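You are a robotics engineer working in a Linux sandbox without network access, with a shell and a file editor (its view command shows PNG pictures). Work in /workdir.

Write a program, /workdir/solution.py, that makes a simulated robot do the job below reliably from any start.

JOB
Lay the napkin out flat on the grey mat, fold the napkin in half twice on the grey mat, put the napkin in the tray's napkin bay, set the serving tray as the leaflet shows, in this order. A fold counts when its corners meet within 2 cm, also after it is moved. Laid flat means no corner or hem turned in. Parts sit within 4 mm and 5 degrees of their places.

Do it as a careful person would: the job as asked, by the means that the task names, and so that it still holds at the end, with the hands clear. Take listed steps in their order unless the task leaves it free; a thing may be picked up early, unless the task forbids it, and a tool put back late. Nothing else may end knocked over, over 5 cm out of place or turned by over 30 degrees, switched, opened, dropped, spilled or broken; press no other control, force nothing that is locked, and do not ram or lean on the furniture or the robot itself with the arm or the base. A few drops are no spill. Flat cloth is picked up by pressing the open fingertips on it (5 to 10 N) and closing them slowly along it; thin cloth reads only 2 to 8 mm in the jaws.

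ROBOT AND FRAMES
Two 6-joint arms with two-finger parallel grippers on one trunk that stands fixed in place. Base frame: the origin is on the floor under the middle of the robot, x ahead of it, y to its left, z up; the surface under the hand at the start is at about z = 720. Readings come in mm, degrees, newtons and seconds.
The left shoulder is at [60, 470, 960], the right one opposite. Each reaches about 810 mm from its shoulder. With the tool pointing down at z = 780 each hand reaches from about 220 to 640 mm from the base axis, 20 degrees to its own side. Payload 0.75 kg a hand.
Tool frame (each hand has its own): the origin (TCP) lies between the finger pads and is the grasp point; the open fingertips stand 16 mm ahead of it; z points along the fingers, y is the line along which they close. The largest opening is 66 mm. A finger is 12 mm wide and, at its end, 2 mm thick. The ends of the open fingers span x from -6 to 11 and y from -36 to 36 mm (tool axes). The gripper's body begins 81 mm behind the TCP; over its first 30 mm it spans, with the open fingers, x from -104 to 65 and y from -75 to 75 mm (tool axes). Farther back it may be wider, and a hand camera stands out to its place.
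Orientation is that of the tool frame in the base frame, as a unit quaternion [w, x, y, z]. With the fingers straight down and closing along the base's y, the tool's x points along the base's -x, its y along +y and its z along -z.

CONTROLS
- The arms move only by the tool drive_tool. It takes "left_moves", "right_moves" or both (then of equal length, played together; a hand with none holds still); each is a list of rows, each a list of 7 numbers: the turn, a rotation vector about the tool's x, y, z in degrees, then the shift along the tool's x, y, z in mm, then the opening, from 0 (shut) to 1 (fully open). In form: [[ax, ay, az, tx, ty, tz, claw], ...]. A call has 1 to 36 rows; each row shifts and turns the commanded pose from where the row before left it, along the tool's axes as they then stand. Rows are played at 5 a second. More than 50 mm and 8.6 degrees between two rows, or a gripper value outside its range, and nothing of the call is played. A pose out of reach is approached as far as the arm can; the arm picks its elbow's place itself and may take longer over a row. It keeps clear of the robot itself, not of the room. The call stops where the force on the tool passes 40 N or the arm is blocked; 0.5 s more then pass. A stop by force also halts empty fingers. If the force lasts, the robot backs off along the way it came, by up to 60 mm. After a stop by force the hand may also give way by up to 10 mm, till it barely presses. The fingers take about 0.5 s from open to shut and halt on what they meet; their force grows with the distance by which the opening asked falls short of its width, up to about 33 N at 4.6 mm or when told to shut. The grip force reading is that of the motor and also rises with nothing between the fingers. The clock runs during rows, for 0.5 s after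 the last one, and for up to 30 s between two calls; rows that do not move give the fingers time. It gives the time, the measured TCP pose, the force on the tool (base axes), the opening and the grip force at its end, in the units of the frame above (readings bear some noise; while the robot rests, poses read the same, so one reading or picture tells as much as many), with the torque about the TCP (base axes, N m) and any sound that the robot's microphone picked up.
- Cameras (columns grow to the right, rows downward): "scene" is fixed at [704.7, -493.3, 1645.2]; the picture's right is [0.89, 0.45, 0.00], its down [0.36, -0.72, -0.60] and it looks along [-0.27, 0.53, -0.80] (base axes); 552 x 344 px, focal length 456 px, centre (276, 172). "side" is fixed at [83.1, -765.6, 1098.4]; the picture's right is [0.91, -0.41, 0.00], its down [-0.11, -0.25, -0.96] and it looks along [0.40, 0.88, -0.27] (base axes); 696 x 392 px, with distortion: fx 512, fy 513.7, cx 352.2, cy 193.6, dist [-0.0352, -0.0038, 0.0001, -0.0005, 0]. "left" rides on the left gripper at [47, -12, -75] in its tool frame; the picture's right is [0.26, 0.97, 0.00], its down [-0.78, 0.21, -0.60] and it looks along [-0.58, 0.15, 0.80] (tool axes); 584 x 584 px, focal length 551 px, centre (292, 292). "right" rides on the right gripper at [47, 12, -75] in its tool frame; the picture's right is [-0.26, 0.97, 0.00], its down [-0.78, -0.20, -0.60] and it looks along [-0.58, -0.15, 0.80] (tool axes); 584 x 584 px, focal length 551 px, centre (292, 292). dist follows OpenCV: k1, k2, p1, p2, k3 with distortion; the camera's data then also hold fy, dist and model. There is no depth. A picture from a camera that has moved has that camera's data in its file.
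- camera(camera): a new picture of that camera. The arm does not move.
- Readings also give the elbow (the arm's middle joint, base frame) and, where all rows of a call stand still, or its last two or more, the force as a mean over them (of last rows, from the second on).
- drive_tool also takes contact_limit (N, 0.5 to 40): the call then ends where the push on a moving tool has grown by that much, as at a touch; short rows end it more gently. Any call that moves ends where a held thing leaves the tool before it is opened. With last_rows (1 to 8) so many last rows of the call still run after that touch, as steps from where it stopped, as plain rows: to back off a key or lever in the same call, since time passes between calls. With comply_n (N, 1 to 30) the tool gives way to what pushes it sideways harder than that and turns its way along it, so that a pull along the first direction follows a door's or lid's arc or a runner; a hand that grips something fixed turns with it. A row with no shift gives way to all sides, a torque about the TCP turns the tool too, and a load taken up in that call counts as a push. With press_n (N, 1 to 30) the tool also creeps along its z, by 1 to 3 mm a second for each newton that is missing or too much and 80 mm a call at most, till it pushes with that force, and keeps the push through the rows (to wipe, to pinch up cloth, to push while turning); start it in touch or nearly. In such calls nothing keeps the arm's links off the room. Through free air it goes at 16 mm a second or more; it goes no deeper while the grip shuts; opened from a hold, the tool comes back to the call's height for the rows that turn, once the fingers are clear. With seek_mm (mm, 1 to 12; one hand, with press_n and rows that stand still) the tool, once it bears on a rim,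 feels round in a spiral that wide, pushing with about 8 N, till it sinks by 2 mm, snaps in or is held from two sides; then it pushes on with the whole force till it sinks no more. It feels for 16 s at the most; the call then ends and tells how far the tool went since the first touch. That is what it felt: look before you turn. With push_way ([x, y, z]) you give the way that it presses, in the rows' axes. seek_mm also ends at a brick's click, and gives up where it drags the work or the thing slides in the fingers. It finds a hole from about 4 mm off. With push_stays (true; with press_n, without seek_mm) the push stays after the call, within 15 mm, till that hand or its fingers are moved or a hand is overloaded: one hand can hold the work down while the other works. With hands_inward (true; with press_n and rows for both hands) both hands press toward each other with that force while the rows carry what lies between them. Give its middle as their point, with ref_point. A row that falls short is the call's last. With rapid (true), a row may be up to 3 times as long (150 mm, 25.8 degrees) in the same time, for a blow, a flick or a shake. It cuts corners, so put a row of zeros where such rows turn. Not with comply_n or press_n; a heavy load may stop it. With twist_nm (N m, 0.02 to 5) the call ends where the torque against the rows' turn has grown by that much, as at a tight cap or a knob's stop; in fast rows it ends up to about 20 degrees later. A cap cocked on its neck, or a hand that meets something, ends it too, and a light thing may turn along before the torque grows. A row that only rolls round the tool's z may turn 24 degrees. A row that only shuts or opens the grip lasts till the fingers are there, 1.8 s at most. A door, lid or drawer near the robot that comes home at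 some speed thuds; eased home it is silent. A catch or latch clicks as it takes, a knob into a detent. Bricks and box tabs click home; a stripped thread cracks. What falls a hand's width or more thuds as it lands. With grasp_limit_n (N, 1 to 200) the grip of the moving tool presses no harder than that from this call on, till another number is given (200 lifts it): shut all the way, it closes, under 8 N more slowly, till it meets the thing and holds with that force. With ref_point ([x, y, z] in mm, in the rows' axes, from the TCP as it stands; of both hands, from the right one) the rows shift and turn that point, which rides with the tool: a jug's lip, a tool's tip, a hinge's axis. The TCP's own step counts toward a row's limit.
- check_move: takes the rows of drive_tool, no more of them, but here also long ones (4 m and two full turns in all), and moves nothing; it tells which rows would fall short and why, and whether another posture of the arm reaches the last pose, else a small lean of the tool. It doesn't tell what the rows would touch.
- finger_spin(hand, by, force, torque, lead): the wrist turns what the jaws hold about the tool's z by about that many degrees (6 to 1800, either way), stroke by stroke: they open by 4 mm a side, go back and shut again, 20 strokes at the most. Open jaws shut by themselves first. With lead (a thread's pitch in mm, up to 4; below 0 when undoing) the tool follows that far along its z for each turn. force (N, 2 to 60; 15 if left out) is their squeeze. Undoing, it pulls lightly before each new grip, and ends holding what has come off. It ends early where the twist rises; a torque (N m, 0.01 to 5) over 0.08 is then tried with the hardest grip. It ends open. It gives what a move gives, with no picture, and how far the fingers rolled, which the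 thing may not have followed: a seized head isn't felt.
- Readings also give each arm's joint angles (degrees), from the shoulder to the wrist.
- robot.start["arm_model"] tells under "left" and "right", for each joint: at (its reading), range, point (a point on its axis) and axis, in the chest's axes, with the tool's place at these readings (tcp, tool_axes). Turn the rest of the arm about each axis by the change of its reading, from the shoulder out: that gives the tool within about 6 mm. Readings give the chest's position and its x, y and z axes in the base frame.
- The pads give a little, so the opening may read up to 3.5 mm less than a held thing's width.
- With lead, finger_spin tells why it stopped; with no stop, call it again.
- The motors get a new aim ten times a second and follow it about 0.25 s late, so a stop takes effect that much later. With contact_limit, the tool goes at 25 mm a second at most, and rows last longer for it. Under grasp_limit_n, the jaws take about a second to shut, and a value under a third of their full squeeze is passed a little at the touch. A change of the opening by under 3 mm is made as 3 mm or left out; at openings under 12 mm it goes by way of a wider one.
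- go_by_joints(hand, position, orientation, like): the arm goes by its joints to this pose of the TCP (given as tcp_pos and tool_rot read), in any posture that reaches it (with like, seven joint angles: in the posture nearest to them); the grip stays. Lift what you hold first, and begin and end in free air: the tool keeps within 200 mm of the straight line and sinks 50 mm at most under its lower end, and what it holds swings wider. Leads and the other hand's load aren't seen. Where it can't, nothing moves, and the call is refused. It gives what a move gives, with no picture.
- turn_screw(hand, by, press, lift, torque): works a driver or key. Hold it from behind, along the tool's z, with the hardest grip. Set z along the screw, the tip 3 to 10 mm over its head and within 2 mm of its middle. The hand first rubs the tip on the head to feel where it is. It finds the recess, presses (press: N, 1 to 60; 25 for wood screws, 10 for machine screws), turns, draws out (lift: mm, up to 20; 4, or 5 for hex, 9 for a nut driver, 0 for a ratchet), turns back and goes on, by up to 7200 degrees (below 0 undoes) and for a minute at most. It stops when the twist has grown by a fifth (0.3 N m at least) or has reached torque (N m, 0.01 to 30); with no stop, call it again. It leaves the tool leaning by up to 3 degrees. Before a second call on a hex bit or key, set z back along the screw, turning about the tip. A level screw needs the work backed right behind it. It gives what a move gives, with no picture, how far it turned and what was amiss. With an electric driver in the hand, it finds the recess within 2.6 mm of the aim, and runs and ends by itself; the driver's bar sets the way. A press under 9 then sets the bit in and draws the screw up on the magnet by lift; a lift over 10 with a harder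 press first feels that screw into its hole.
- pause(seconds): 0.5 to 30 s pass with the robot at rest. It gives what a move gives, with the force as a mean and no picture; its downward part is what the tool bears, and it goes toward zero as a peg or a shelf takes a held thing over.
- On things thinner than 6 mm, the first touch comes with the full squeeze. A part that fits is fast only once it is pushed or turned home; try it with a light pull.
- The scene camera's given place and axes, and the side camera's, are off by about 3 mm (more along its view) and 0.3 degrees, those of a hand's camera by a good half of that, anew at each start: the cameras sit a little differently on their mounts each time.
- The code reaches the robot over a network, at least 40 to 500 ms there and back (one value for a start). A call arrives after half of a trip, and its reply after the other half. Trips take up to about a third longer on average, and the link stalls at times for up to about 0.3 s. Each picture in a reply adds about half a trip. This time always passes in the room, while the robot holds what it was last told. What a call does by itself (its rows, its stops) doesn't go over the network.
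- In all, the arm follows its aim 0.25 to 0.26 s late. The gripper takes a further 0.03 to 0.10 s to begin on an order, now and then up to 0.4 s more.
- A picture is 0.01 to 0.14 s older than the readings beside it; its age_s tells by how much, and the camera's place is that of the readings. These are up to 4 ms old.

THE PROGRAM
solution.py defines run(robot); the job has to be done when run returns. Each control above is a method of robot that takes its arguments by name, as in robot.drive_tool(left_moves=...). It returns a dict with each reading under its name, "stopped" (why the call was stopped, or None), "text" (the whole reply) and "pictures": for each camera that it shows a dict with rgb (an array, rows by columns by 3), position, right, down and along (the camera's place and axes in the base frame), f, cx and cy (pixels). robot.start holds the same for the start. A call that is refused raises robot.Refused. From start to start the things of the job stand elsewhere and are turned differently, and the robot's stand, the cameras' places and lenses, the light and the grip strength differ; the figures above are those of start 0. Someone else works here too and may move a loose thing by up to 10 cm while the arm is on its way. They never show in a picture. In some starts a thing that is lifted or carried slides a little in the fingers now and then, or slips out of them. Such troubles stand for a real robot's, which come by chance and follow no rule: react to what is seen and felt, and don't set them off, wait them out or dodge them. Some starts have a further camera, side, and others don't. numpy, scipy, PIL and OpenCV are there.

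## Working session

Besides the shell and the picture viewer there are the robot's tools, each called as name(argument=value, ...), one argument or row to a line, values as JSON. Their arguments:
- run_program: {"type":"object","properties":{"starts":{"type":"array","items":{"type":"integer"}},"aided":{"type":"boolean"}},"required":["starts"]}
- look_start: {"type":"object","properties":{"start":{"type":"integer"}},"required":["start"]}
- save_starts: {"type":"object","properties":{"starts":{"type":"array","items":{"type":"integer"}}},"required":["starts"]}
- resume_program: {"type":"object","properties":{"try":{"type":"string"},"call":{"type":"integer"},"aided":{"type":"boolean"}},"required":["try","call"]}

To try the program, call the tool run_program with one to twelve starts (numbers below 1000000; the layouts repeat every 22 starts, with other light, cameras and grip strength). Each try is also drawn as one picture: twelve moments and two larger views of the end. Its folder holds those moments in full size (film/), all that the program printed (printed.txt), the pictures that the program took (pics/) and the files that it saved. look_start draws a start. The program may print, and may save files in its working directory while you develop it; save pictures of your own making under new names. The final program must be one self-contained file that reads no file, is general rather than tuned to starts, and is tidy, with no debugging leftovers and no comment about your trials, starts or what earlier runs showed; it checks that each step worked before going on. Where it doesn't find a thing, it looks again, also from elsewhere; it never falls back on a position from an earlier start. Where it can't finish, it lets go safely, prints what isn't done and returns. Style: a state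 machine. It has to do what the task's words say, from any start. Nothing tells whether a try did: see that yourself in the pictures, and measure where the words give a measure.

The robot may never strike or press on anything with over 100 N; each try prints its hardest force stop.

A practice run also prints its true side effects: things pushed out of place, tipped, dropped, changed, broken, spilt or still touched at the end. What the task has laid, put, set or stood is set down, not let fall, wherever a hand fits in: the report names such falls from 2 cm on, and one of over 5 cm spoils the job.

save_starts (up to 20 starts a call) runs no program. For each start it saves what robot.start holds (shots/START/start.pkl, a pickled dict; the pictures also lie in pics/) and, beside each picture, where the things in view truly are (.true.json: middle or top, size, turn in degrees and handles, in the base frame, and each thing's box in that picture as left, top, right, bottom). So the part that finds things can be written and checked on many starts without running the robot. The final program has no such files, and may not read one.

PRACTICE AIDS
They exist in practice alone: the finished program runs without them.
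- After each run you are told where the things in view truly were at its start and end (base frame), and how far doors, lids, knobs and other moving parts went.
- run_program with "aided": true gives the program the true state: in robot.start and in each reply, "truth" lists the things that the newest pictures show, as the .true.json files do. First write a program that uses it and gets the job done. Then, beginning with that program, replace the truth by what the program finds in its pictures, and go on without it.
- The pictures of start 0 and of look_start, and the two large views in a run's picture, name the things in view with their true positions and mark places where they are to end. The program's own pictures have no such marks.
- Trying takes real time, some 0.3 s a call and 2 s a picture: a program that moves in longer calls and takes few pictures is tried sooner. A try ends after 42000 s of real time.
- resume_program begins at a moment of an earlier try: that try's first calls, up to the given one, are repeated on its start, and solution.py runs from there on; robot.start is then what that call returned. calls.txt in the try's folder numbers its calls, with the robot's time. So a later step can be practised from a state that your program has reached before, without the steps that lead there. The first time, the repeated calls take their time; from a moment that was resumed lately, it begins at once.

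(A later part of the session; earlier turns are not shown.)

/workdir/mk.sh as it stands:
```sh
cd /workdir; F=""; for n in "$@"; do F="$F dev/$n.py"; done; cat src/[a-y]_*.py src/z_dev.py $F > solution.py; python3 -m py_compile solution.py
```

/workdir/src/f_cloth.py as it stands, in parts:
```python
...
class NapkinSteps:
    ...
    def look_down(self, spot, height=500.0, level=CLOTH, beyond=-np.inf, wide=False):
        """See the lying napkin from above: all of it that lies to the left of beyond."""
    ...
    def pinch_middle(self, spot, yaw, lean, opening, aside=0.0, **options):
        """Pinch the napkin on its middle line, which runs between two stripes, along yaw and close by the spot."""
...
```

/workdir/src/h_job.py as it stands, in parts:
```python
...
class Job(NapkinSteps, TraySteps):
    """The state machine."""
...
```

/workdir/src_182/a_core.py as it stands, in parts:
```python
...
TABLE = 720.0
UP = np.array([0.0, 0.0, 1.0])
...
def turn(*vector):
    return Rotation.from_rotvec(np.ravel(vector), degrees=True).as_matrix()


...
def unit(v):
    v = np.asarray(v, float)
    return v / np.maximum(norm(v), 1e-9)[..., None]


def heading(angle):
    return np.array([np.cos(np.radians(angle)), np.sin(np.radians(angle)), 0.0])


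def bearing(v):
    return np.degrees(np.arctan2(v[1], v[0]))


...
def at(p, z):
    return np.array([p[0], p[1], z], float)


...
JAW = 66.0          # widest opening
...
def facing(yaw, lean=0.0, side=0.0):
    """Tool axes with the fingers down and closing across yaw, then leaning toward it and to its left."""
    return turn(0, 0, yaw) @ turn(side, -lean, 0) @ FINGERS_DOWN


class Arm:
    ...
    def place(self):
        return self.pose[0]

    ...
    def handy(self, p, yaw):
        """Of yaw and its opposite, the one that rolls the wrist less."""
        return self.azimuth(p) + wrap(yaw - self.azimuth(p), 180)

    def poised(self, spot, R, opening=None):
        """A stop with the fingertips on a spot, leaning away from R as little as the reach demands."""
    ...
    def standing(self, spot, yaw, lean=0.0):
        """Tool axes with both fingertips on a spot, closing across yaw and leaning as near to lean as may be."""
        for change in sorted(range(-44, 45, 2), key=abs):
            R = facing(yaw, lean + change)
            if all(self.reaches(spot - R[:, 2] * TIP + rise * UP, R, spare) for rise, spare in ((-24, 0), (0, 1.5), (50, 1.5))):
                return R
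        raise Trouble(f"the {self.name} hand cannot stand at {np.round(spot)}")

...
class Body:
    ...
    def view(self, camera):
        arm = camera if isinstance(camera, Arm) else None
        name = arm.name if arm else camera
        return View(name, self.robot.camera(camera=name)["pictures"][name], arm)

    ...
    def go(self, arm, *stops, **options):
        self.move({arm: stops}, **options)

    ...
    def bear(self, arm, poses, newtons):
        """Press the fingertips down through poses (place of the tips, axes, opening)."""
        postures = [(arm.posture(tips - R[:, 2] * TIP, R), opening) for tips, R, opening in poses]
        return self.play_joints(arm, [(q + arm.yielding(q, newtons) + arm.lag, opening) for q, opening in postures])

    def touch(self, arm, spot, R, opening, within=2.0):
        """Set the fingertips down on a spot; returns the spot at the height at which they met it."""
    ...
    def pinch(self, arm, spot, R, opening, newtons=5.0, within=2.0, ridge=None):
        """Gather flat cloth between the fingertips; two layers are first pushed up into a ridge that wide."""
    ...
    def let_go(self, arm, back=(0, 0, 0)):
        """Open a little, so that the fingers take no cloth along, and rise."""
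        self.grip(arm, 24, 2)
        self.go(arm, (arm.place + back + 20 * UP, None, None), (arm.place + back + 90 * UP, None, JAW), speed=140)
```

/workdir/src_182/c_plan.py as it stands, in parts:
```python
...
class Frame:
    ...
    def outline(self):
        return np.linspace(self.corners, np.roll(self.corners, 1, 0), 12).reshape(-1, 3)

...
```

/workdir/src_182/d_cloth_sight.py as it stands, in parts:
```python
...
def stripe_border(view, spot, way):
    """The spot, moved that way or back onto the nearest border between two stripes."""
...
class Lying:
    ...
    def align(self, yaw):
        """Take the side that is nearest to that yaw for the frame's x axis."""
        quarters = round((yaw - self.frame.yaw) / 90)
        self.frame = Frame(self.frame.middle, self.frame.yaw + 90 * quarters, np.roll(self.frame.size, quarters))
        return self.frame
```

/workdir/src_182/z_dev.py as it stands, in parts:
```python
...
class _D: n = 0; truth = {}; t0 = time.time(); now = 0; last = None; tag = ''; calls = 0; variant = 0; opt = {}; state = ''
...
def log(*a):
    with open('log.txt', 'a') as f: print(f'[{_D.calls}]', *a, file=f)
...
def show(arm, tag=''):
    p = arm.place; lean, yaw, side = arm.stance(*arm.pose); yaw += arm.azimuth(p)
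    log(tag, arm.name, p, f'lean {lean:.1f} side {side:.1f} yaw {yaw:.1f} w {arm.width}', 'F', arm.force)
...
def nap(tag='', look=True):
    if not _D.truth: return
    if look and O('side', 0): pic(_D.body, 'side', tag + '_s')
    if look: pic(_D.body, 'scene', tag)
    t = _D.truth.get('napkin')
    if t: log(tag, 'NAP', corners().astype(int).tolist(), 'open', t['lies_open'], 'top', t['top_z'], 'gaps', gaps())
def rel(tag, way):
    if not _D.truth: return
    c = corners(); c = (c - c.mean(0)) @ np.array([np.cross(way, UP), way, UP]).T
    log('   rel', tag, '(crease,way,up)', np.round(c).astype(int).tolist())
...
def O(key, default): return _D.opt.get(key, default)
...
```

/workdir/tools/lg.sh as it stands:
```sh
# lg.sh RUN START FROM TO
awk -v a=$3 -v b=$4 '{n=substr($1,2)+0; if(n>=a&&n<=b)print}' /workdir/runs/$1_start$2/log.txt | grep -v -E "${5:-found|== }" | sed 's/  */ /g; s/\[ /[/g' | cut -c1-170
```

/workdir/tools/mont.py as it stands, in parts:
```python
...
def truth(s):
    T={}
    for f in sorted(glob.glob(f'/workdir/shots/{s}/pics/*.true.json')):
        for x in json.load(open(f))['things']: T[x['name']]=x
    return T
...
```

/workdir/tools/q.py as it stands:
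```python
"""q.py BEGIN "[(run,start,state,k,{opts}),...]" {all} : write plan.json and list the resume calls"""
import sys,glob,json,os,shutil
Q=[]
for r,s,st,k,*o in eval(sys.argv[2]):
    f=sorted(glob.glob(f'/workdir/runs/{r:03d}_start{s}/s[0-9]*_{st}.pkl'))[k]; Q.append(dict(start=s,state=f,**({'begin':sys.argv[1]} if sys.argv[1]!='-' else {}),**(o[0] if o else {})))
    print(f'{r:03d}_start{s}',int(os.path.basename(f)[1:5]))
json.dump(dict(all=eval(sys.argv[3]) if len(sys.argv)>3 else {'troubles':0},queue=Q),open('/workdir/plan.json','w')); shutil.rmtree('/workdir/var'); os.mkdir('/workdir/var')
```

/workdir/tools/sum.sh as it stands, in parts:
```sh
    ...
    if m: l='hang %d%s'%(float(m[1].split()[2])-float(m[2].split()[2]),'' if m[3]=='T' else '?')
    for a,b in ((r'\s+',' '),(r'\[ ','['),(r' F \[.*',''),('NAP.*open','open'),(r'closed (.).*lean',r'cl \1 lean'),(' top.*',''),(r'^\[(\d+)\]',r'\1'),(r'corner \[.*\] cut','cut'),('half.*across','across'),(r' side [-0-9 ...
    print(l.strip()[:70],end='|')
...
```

```bash
cd /workdir && cat > dev/x.py <<'E'
def _f2(self):
    body, left, corners = self.body, self.left, self.strip.corners()
    way = unit(corners[:2].sum(0) - corners[2:].sum(0))
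    yaw = bearing(way) + 90; lean = O('lean', 0)
    spot = corners.mean(0) + heading(yaw) * O('off', 0)
    body.go(left, (spot + 66 * UP, facing(yaw), JAW), speed=180)
    spot = stripe_border(body.view(left), spot + UP, heading(yaw + 90)) - UP
    R = left.standing(spot, yaw, lean); n = O('n2', 12)
    spot = body.touch(left, spot, R, JAW, 1.5); show(left, '   touch'); nap('flat')
    for k, width in enumerate(O('gathers', (26, 26))):
        if k: body.bear(left, [(spot + UP * rise, R, w) for rise, w in ((6, last), (12, last), (12, last), (12, JAW), (12, JAW), (6, JAW))], 0)
        body.bear(left, [(spot, R, w) for w in [JAW, JAW, *np.linspace(JAW, width, 10)]], n); last = width
        nap('ridge')
    up = O('up', 6)
    body.bear(left, [(spot + UP * up, R, w) for w in (last, last, last, 18, 12, 6, 0, 0)], 0)
    nap('pinched'); log('   pinch w', left.width, left.tips - spot)
    if O('only', 0): return 'check_square'
    keys = O('keys', ((0, 80, 0), (60, 150, 5), (110, 158, 15), (170, 140, 25), (225, 100, 32), (260, 55, 35), (280, 24, 35)))
    stops = [left.poised(at(spot + way * run, TABLE + height), turn(heading(yaw) * pitch) @ R) for run, height, pitch in keys]
    body.go(left, *stops[:3], speed=O('speed', 100)); nap('top'); log('   tips', left.tips - spot)
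    body.go(left, *stops[3:], speed=O('speed', 100))
    nap('laid2')
    body.let_go(left, way * 15)
    self.look_down(spot + way * (keys[-1][0] - 60), 400, beyond=np.inf); rel('end', way)
    return 'check_square'
Job.f2 = _f2
E
sh mk.sh main x; python3 tools/q.py f2 "[(161,19,'fold_second',0,{'lean':44,'off':18})]" "{'troubles':0,'side':1,'until':'check_square'}"
```

```text
161_start19 192
```

resume_program(
  try="161_start19",
  call=192,
  aided=true,
)

```text
start 19: the program ran to its end; ended at 411 s after 34 calls; force stops 0; side effects: none; picture: runs/185_start19/film.png
truly, at the start (base frame, mm): napkin middle [420.0, 146.0, 747.0], its own corners [[342.0, 254.0, 727.0], [356.0, 82.0, 727.0], [413.0, 136.0, 797.0], [521.0, 231.0, 727.0]], 21% lying open; grey mat top [568.0, 520.0, 720.0], turned -90.0 degrees; tray's napkin bay top [410.0, 154.0, 726.0], turned -97.0 degrees; serving tray middle [450.0, 149.0, 730.0], turned -97.0 degrees; oil cruet middle [643.0, -55.0, 767.0], turned 118.0 degrees; yellow stopper middle [480.0, -200.0, 733.0], turned 96.0 degrees; salt pot middle [551.0, -117.0, 743.0], turned -176.0 degrees; blue lid middle [619.0, -153.0, 732.0], turned 159.0 degrees; oregano pot middle [432.0, -135.0, 743.0], turned -17.0 degrees; green lid middle [403.0, -212.0, 732.0], turned -81.0 degrees; pepper pot middle [362.0, -96.0, 743.0], turned -104.0 degrees; black lid middle [310.0, -164.0, 732.0], turned 85.0 degrees
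truly, at the end (base frame, mm): napkin middle [454.0, 412.0, 730.0], its own corners [[539.0, 503.0, 723.0], [495.0, 518.0, 721.0], [540.0, 483.0, 721.0], [541.0, 480.0, 721.0]], 24% lying open; grey mat top [568.0, 520.0, 720.0], turned -90.0 degrees; tray's napkin bay top [411.0, 154.0, 726.0], turned -97.0 degrees; serving tray middle [450.0, 150.0, 730.0], turned -97.0 degrees; oil cruet middle [643.0, -55.0, 767.0], turned 118.0 degrees; yellow stopper middle [480.0, -200.0, 733.0], turned 96.0 degrees; salt pot middle [551.0, -117.0, 743.0], turned -176.0 degrees; blue lid middle [619.0, -153.0, 732.0], turned 159.0 degrees; oregano pot middle [432.0, -135.0, 743.0], turned -17.0 degrees; green lid middle [403.0, -212.0, 732.0], turned -81.0 degrees; pepper pot middle [362.0, -96.0, 743.0], turned -104.0 degrees; black lid middle [310.0, -164.0, 732.0], turned 85.0 degrees; olive oil tin middle [362.0, -375.0, 740.0], turned 0.0 degrees; caper jar middle [493.0, -375.0, 753.0], turned -90.0 degrees; brown carton left wall middle [418.0, -540.0, 728.0], turned to 2.0 degrees (shut 90.0, open 0.0)
truly, parts that move: brown carton left wall turns from 90 (shut) to 0 (open) degrees: 2 at the start, 2 to 2 on the way, 2 at the end
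```

```bash
cd /workdir && sh tools/lg.sh 185 19 151 400 "views|options" | sed 's/NAP.*open/open/'; python3 tools/row.py "185" 19 "ridge_s:1 pinched pinched_s top top_s @f2:0" "(450,480,790)" "(300,620,220,540)" 280
```

```text
[192] == f2 t=0 real=0
[204] touch left [460. 639.6 737.7] lean 41.8 side -17.0 yaw 1.0 w 64.8 F [-2.8 -0.3 9.3]
[206] flat open 0.5 top 734.0 gaps [12, 374, 14, 374, 386, 362]
[209] ridge open 0.45 top 745.0 gaps [11, 337, 13, 337, 348, 326]
[213] ridge open 0.41 top 753.0 gaps [7, 304, 15, 298, 311, 291]
[216] pinched open 0.38 top 765.0 gaps [10, 299, 18, 278, 295, 282]
[216] pinch w 2.4 [1. 1.2 0.2]
[219] top open 0.1 top 907.0 gaps [37, 63, 6, 33, 28, 66]
[219] tips [0.5 -112.3 145.3]
[222] laid2 open 0.23 top 774.0 gaps [46, 58, 2, 23, 21, 60]
[226] seen open 0.24 top 759.0 gaps [46, 57, 3, 23, 20, 59]
[226] rel end (crease,way,up) [[-10, -7, 2], [34, -22, 0], [-11, 13, 0], [-12, 16, 0]]
[226] == check_square t=410.4 real=156
[226] == end t=410.4 real=156
```

View /workdir/view/m.png

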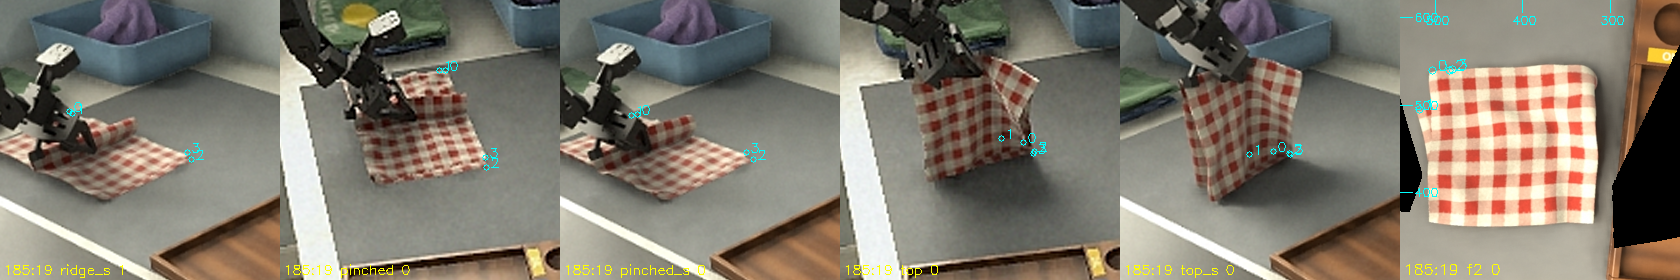

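```bash
cd /workdir && sed -n '/def _rehang/,/Job.rehang/p' dev/x_fold.py | cut -c1-200; grep -v options runs/153_start6/log.txt | sed 's/NAP.*open/open/' | tail -9 | cut -c1-150; ls runs/15[456]_start6/s0* runs/185_start19/s0*
```

```text
def _rehang(self):
    body, left = self.body, self.left
    C, P, P2, C2 = self.strip.corners(); u = unit(C2 - C)
    _over_p(self)
    napkin = self.look_down((C2 + P2) / 2 - u * 100, 400, beyond=np.inf)
    mid = (C2 + P2) / 2; length = -np.percentile((napkin.outline - mid) @ u, 8); log('   rel length', round(length))
    way = -u; across = np.cross(UP, way); spot = mid - u * (length - O('in3', 14))
    body.pinch(left, spot, left.standing(spot, bearing(u)), 56, 3, within=4)
    nap('pinched3'); rel('pinched3', way)
    def stop(run, height, pitch): return left.poised(at(spot + way * run, TABLE + height), facing(bearing(u), pitch))
    keys = O('keys', ((-20, 80, 0), (-90, 170, 0), (-150, 205, 0), (-110, 170, -10), (-30, 140, -25), (60, 105, -35), (140, 60, -35), (195, 14, -35)))
    body.go(left, *[stop(*k) for k in keys[:3]], speed=100); nap('top3'); rel('top3', way)
    body.go(left, *[stop(*k) for k in keys[3:]], speed=100); nap('laid3'); rel('laid3', way)
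    body.let_go(left, way * 15)
    self.look_down(spot + way * (keys[-1][0] - 90), 400, beyond=np.inf); rel('end', way)
    return 'flap'
Job.rehang = _rehang
[273] top3 open 0.1 top 932.0 gaps [95, 35, 129, 15, 127, 97]
[273]    rel top3 (crease,way,up) [[12, 45, -30], [-5, -37, 15], [-5, -58, 43], [-3, 50, -28]]
[276] laid3 open 0.19 top 761.0 gaps [12, 20, 11, 11, 22, 14]
[276]    rel laid3 (crease,way,up) [[9, -3, -1], [0, -8, 6], [-10, 7, -2], [1, 4, -2]]
[280]    seen open 0.2 top 762.0 gaps [12, 19, 11, 11, 21, 14]
[280]    views 1 share 0.21 size [161.1 201.4] yaw 4.4 at [450.8 340.5]
[280]    rel end (crease,way,up) [[9, -2, -1], [0, -8, 5], [-10, 6, -2], [1, 5, -2]]
[280] == flap t=518.4 real=295
[280] == end t=518.4 real=295
runs/154_start6/s0229_hang.pkl
runs/154_start6/s0258_flap.pkl
runs/155_start6/s0229_pivot.pkl
runs/155_start6/s0255_flap.pkl
runs/156_start6/s0229_hang.pkl
runs/156_start6/s0257_flap.pkl
runs/185_start19/s0192_f2.pkl
runs/185_start19/s0226_check_square.pkl
```

```bash
cd /workdir && cat >> dev/x.py <<'E'
def _ch(self):
    body, left = self.body, self.left
    t = _D.truth['napkin']; napkin = self.look_down(np.array(t['centre']), 400, beyond=np.inf)
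    out = heading(napkin.align(90).yaw + 135); way = -heading(napkin.frame.yaw); rel('before', way)
    C = napkin.outline[np.argmax(napkin.outline @ out)]; spot = C - out * O('in3', 12)
    R = left.standing(spot, left.handy(spot, bearing(out) + 90))
    body.pinch(left, spot, R, O('open3', 48), O('n3', 2), within=4)
    nap('pinched'); rel('pinched', way)
    keys = O('keys', ((-30, 90, 0), (-130, 230, 0), (-230, 275, 0), (-190, 235, 10), (-110, 190, 20), (-20, 135, 30), (40, 70, 35), (80, 18, 35)))
    stops = [left.poised(at(spot + out * run, TABLE + height), turn(np.cross(UP, out) * pitch) @ R) for run, height, pitch in keys]
    body.go(left, *stops[:3], speed=110); nap('top'); rel('top', way)
    body.go(left, *stops[3:], speed=110); nap('laid2')
    body.let_go(left, out * 15)
    self.look_down(spot + out * (keys[-1][0] - 100), 400, beyond=np.inf); rel('end', way)
    return 'stow'
Job.ch = _ch
E
sh mk.sh main x; python3 tools/q.py ch "[(161,19,'check_square',0),(185,19,'check_square',0)]" "{'troubles':0,'side':1,'until':'stow'}"
```

```text
161_start19 217
185_start19 226
```

resume_program(
  try="161_start19",
  call=217,
  aided=true,
)

```text
start 19: the program ran to its end; ended at 422 s after 12 calls; force stops 3, the hardest at 60 N; side effects: none; picture: runs/186_start19/film.png
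truly, at the start (base frame, mm): napkin middle [420.0, 146.0, 747.0], its own corners [[342.0, 254.0, 727.0], [356.0, 82.0, 727.0], [413.0, 136.0, 797.0], [521.0, 231.0, 727.0]], 21% lying open; grey mat top [568.0, 520.0, 720.0], turned -90.0 degrees; tray's napkin bay top [410.0, 154.0, 726.0], turned -97.0 degrees; serving tray middle [450.0, 149.0, 730.0], turned -97.0 degrees; oil cruet middle [643.0, -55.0, 767.0], turned 118.0 degrees; yellow stopper middle [480.0, -200.0, 733.0], turned 96.0 degrees; salt pot middle [551.0, -117.0, 743.0], turned -176.0 degrees; blue lid middle [619.0, -153.0, 732.0], turned 159.0 degrees; oregano pot middle [432.0, -135.0, 743.0], turned -17.0 degrees; green lid middle [403.0, -212.0, 732.0], turned -81.0 degrees; pepper pot middle [362.0, -96.0, 743.0], turned -104.0 degrees; black lid middle [310.0, -164.0, 732.0], turned 85.0 degrees
truly, at the end (base frame, mm): napkin middle [452.0, 395.0, 724.0], its own corners [[536.0, 478.0, 730.0], [530.0, 479.0, 727.0], [535.0, 449.0, 721.0], [537.0, 458.0, 721.0]], 24% lying open; grey mat top [568.0, 520.0, 720.0], turned -90.0 degrees; tray's napkin bay top [418.0, 160.0, 726.0], turned -98.0 degrees; serving tray middle [458.0, 155.0, 730.0], turned -98.0 degrees; oil cruet middle [643.0, -55.0, 767.0], turned 118.0 degrees; yellow stopper middle [480.0, -200.0, 733.0], turned 96.0 degrees; salt pot middle [551.0, -117.0, 743.0], turned -176.0 degrees; blue lid middle [619.0, -153.0, 732.0], turned 159.0 degrees; oregano pot middle [432.0, -135.0, 743.0], turned -17.0 degrees; green lid middle [403.0, -212.0, 732.0], turned -81.0 degrees; pepper pot middle [362.0, -96.0, 743.0], turned -104.0 degrees; black lid middle [310.0, -164.0, 732.0], turned 85.0 degrees; olive oil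 tin middle [362.0, -375.0, 740.0], turned 0.0 degrees; caper jar middle [493.0, -375.0, 753.0], turned -90.0 degrees; brown carton left wall middle [418.0, -540.0, 728.0], turned to 2.0 degrees (shut 90.0, open 0.0)
truly, parts that move: brown carton left wall turns from 90 (shut) to 0 (open) degrees: 2 at the start, 2 to 2 on the way, 2 at the end
ch: the fingers gathered no cloth
```

resume_program(
  try="185_start19",
  call=226,
  aided=true,
)

```text
start 19: the program ran to its end; ended at 447 s after 20 calls; force stops 1, the hardest at 40 N; side effects: none; picture: runs/187_start19/film.png
truly, at the start (base frame, mm): napkin middle [420.0, 146.0, 747.0], its own corners [[342.0, 254.0, 727.0], [356.0, 82.0, 727.0], [413.0, 136.0, 797.0], [521.0, 231.0, 727.0]], 21% lying open; grey mat top [568.0, 520.0, 720.0], turned -90.0 degrees; tray's napkin bay top [410.0, 154.0, 726.0], turned -97.0 degrees; serving tray middle [450.0, 149.0, 730.0], turned -97.0 degrees; oil cruet middle [643.0, -55.0, 767.0], turned 118.0 degrees; yellow stopper middle [480.0, -200.0, 733.0], turned 96.0 degrees; salt pot middle [551.0, -117.0, 743.0], turned -176.0 degrees; blue lid middle [619.0, -153.0, 732.0], turned 159.0 degrees; oregano pot middle [432.0, -135.0, 743.0], turned -17.0 degrees; green lid middle [403.0, -212.0, 732.0], turned -81.0 degrees; pepper pot middle [362.0, -96.0, 743.0], turned -104.0 degrees; black lid middle [310.0, -164.0, 732.0], turned 85.0 degrees
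truly, at the end (base frame, mm): napkin middle [392.0, 356.0, 732.0], its own corners [[447.0, 466.0, 724.0], [423.0, 476.0, 722.0], [450.0, 473.0, 722.0], [468.0, 444.0, 721.0]], 24% lying open; grey mat top [568.0, 520.0, 720.0], turned -90.0 degrees; tray's napkin bay top [405.0, 153.0, 726.0], turned -95.0 degrees; serving tray middle [445.0, 149.0, 730.0], turned -95.0 degrees; oil cruet middle [643.0, -55.0, 767.0], turned 118.0 degrees; yellow stopper middle [480.0, -200.0, 733.0], turned 96.0 degrees; salt pot middle [551.0, -117.0, 743.0], turned -176.0 degrees; blue lid middle [619.0, -153.0, 732.0], turned 159.0 degrees; oregano pot middle [432.0, -135.0, 743.0], turned -17.0 degrees; green lid middle [403.0, -212.0, 732.0], turned -81.0 degrees; pepper pot middle [362.0, -96.0, 743.0], turned -104.0 degrees; black lid middle [310.0, -164.0, 732.0], turned 85.0 degrees; olive oil tin middle [362.0, -375.0, 740.0], turned 0.0 degrees; caper jar middle [493.0, -375.0, 753.0], turned -90.0 degrees; brown carton left wall middle [418.0, -540.0, 728.0], turned to 2.0 degrees (shut 90.0, open 0.0)
truly, parts that move: brown carton left wall turns from 90 (shut) to 0 (open) degrees: 2 at the start, 2 to 2 on the way, 2 at the end
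```

```bash
cd /workdir && for r in 186 187; do sh tools/lg.sh $r 19 151 400 "views|options|NAP|==" ; done; python3 tools/row.py "186 187" 19 "@ch:0 pinched top top_s laid2 @ch:1" "(470,450,820)" "(230,600,180,550)" 260
```

```text
[219] rel before (crease,way,up) [[-2, -11, 5], [4, -13, 2], [0, 17, -4], [-2, 8, -4]]
[222] STOP drive_tool stopped in row 1 (left hand): the force on the tool passed its limit at 46 N (the readings are from after the 
[224] STOP drive_tool stopped in row 2 (left hand): the force on the tool passed its limit at 60 N (the readings are from after the 
[226] STOP drive_tool stopped in row 5 (left hand): the force on the tool passed its limit at 46 N (the readings are from after the 
[227] pinch [370.1 312.9 739.6] tips [-1.5 -11.3 0.1] w 0.0 F [-9.6 -1.3 28. ]
[229] !! ch the fingers gathered no cloth
[228] rel before (crease,way,up) [[-10, -7, 2], [33, -23, 0], [-11, 13, 0], [-12, 16, 0]]
[234] pinch [376.2 328.7 721.7] tips [2.7 0.8 0. ] w 3.6 F [-2.7 2. 8.4]
[236] rel pinched (crease,way,up) [[-9, -3, 4], [33, -21, -1], [-12, 12, -1], [-12, 13, -1]]
[239] rel top (crease,way,up) [[-16, -16, 8], [17, -16, 3], [-7, 5, -6], [6, 27, -4]]
[243] STOP drive_tool stopped in row 2 (left hand): the force on the tool passed its limit at 40 N (the readings are from after the 
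[246] rel end (crease,way,up) [[0, -1, 2], [24, -12, 0], [-3, -8, 0], [-20, 21, -1]]
```

View /workdir/view/m.png

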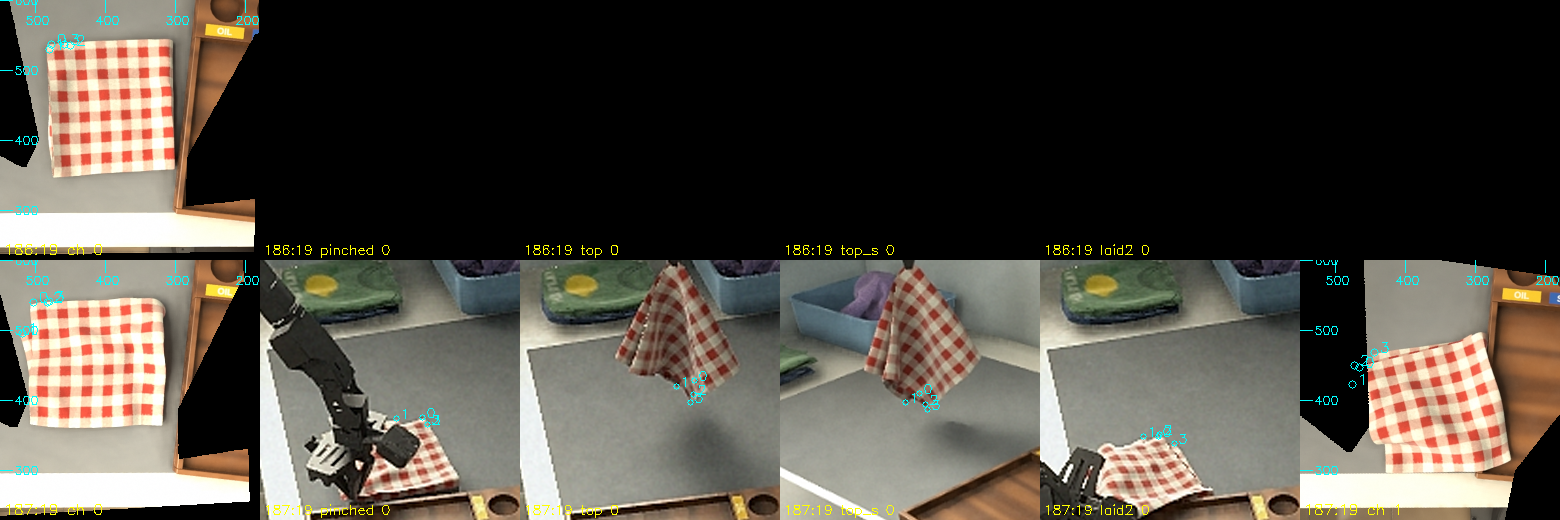

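```bash
cd /workdir && cat >> dev/x.py <<'E'
def _s2(self):
    body, left, corners = self.body, self.left, self.strip.corners()
    way = unit(corners[:2].sum(0) - corners[2:].sum(0)); yaw = bearing(way) + 90
    spot = self.pinch_middle(corners.mean(0) + heading(yaw) * O('off', 0), yaw, 0, JAW, newtons=12, ridge=26)
    h, bay = O('h', 140), self.bay; x = O('x', 10)
    def stop(y, z, pitch, x=x): return left.poised(bay.place(x, 135 + y, TABLE + z), facing(bay.yaw, 0, pitch))
    body.go(left, left.poised(at(spot, TABLE + 80), facing(yaw)), left.poised(at(spot + way * 60, TABLE + h), facing(yaw)), stop(60, h, 0), speed=120); nap('top'); rel('top', way)
    body.go(left, stop(0, h + 8, 0), stop(-O('deep', 95), h + 6, 0), speed=120); nap('top'); rel('top', way)
    body.go(left, stop(0, h + 8, 0), stop(70, h + 4, -10), speed=120); nap('top'); rel('top', way)
    body.go(left, stop(140, h - 25, -25, x + 10), stop(200, 70, -38, x + 25), stop(250, 14, -40, x + 40), speed=120); nap('laid2')
    body.let_go(left, -way * 15)
    self.look_down(bay.place(x + 30, 320), 400, beyond=np.inf); rel('end', -way)
    return 'stow'
Job.s2 = _s2
E
sh mk.sh main x; python3 tools/q.py s2 "[(161,19,'fold_second',0)]" "{'troubles':0,'side':1,'until':'stow'}"
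```

```text
161_start19 192
```

resume_program(
  try="161_start19",
  call=192,
  aided=true,
)

```text
start 19: the program ran to its end; ended at 424 s after 35 calls; force stops 0; side effects: none; picture: runs/188_start19/film.png
truly, at the start (base frame, mm): napkin middle [420.0, 146.0, 747.0], its own corners [[342.0, 254.0, 727.0], [356.0, 82.0, 727.0], [413.0, 136.0, 797.0], [521.0, 231.0, 727.0]], 21% lying open; grey mat top [568.0, 520.0, 720.0], turned -90.0 degrees; tray's napkin bay top [410.0, 154.0, 726.0], turned -97.0 degrees; serving tray middle [450.0, 149.0, 730.0], turned -97.0 degrees; oil cruet middle [643.0, -55.0, 767.0], turned 118.0 degrees; yellow stopper middle [480.0, -200.0, 733.0], turned 96.0 degrees; salt pot middle [551.0, -117.0, 743.0], turned -176.0 degrees; blue lid middle [619.0, -153.0, 732.0], turned 159.0 degrees; oregano pot middle [432.0, -135.0, 743.0], turned -17.0 degrees; green lid middle [403.0, -212.0, 732.0], turned -81.0 degrees; pepper pot middle [362.0, -96.0, 743.0], turned -104.0 degrees; black lid middle [310.0, -164.0, 732.0], turned 85.0 degrees
truly, at the end (base frame, mm): napkin middle [485.0, 465.0, 727.0], its own corners [[539.0, 429.0, 721.0], [554.0, 379.0, 721.0], [555.0, 342.0, 721.0], [562.0, 362.0, 721.0]], 26% lying open; grey mat top [568.0, 520.0, 720.0], turned -90.0 degrees; tray's napkin bay top [411.0, 154.0, 726.0], turned -97.0 degrees; serving tray middle [450.0, 150.0, 730.0], turned -97.0 degrees; oil cruet middle [643.0, -55.0, 767.0], turned 118.0 degrees; yellow stopper middle [480.0, -200.0, 733.0], turned 96.0 degrees; salt pot middle [551.0, -117.0, 743.0], turned -176.0 degrees; blue lid middle [619.0, -153.0, 732.0], turned 159.0 degrees; oregano pot middle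 [432.0, -135.0, 743.0], turned -17.0 degrees; green lid middle [403.0, -212.0, 732.0], turned -81.0 degrees; pepper pot middle [362.0, -96.0, 743.0], turned -104.0 degrees; black lid middle [310.0, -164.0, 732.0], turned 85.0 degrees; olive oil tin middle [362.0, -375.0, 740.0], turned 0.0 degrees; caper jar middle [493.0, -375.0, 753.0], turned -90.0 degrees; brown carton left wall middle [418.0, -540.0, 728.0], turned to 2.0 degrees (shut 90.0, open 0.0)
truly, parts that move: brown carton left wall turns from 90 (shut) to 0 (open) degrees: 2 at the start, 2 to 2 on the way, 2 at the end
```

```bash
cd /workdir && for r in 188; do sh tools/lg.sh $r 19 151 400 "views|options|top NAP|==" | sed 's/NAP.*open/open/' ; done; python3 tools/row.py "188" 19 "top_s:0 top:1 top_s:1 top:2 top_s:2 @s2:0" "(440,300,800)" "(300,620,270,590)" 280
```

```text
[194] line off 3.6 aside 0.0
[203] ridge open 0.46 top 741.0 gaps [9, 341, 13, 339, 350, 330]
[205] pinch w 8.2 F jam
[206] pinch w 8.6 F rocked
[207] pinch w 8.6 F jam
[208] pinch w 2.6 F rocked
[209] pinch [451.2 638.8 720.5] tips [1.2 2.9 -0.5] w 2.4 F [0.5 1.1 13.9]
[211] pinched open 0.41 top 759.0 gaps [5, 307, 17, 296, 312, 291]
[214] rel top (crease,way,up) [[-2, -3, 2], [4, -1, 5], [1, 3, -3], [-3, 2, -3]]
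[217] rel top (crease,way,up) [[-1, 4, 3], [7, 7, 1], [-2, -22, -2], [-4, 12, -2]]
[220] rel top (crease,way,up) [[7, -65, -10], [4, -27, -10], [-3, 55, 4], [-8, 36, 14]]
[223] laid2 open 0.25 top 760.0 gaps [52, 38, 22, 70, 89, 18]
[227] seen open 0.26 top 755.0 gaps [52, 37, 21, 70, 88, 18]
[227] rel end (crease,way,up) [[-13, 51, 0], [2, 1, 0], [2, -36, 0], [9, -16, 0]]
```

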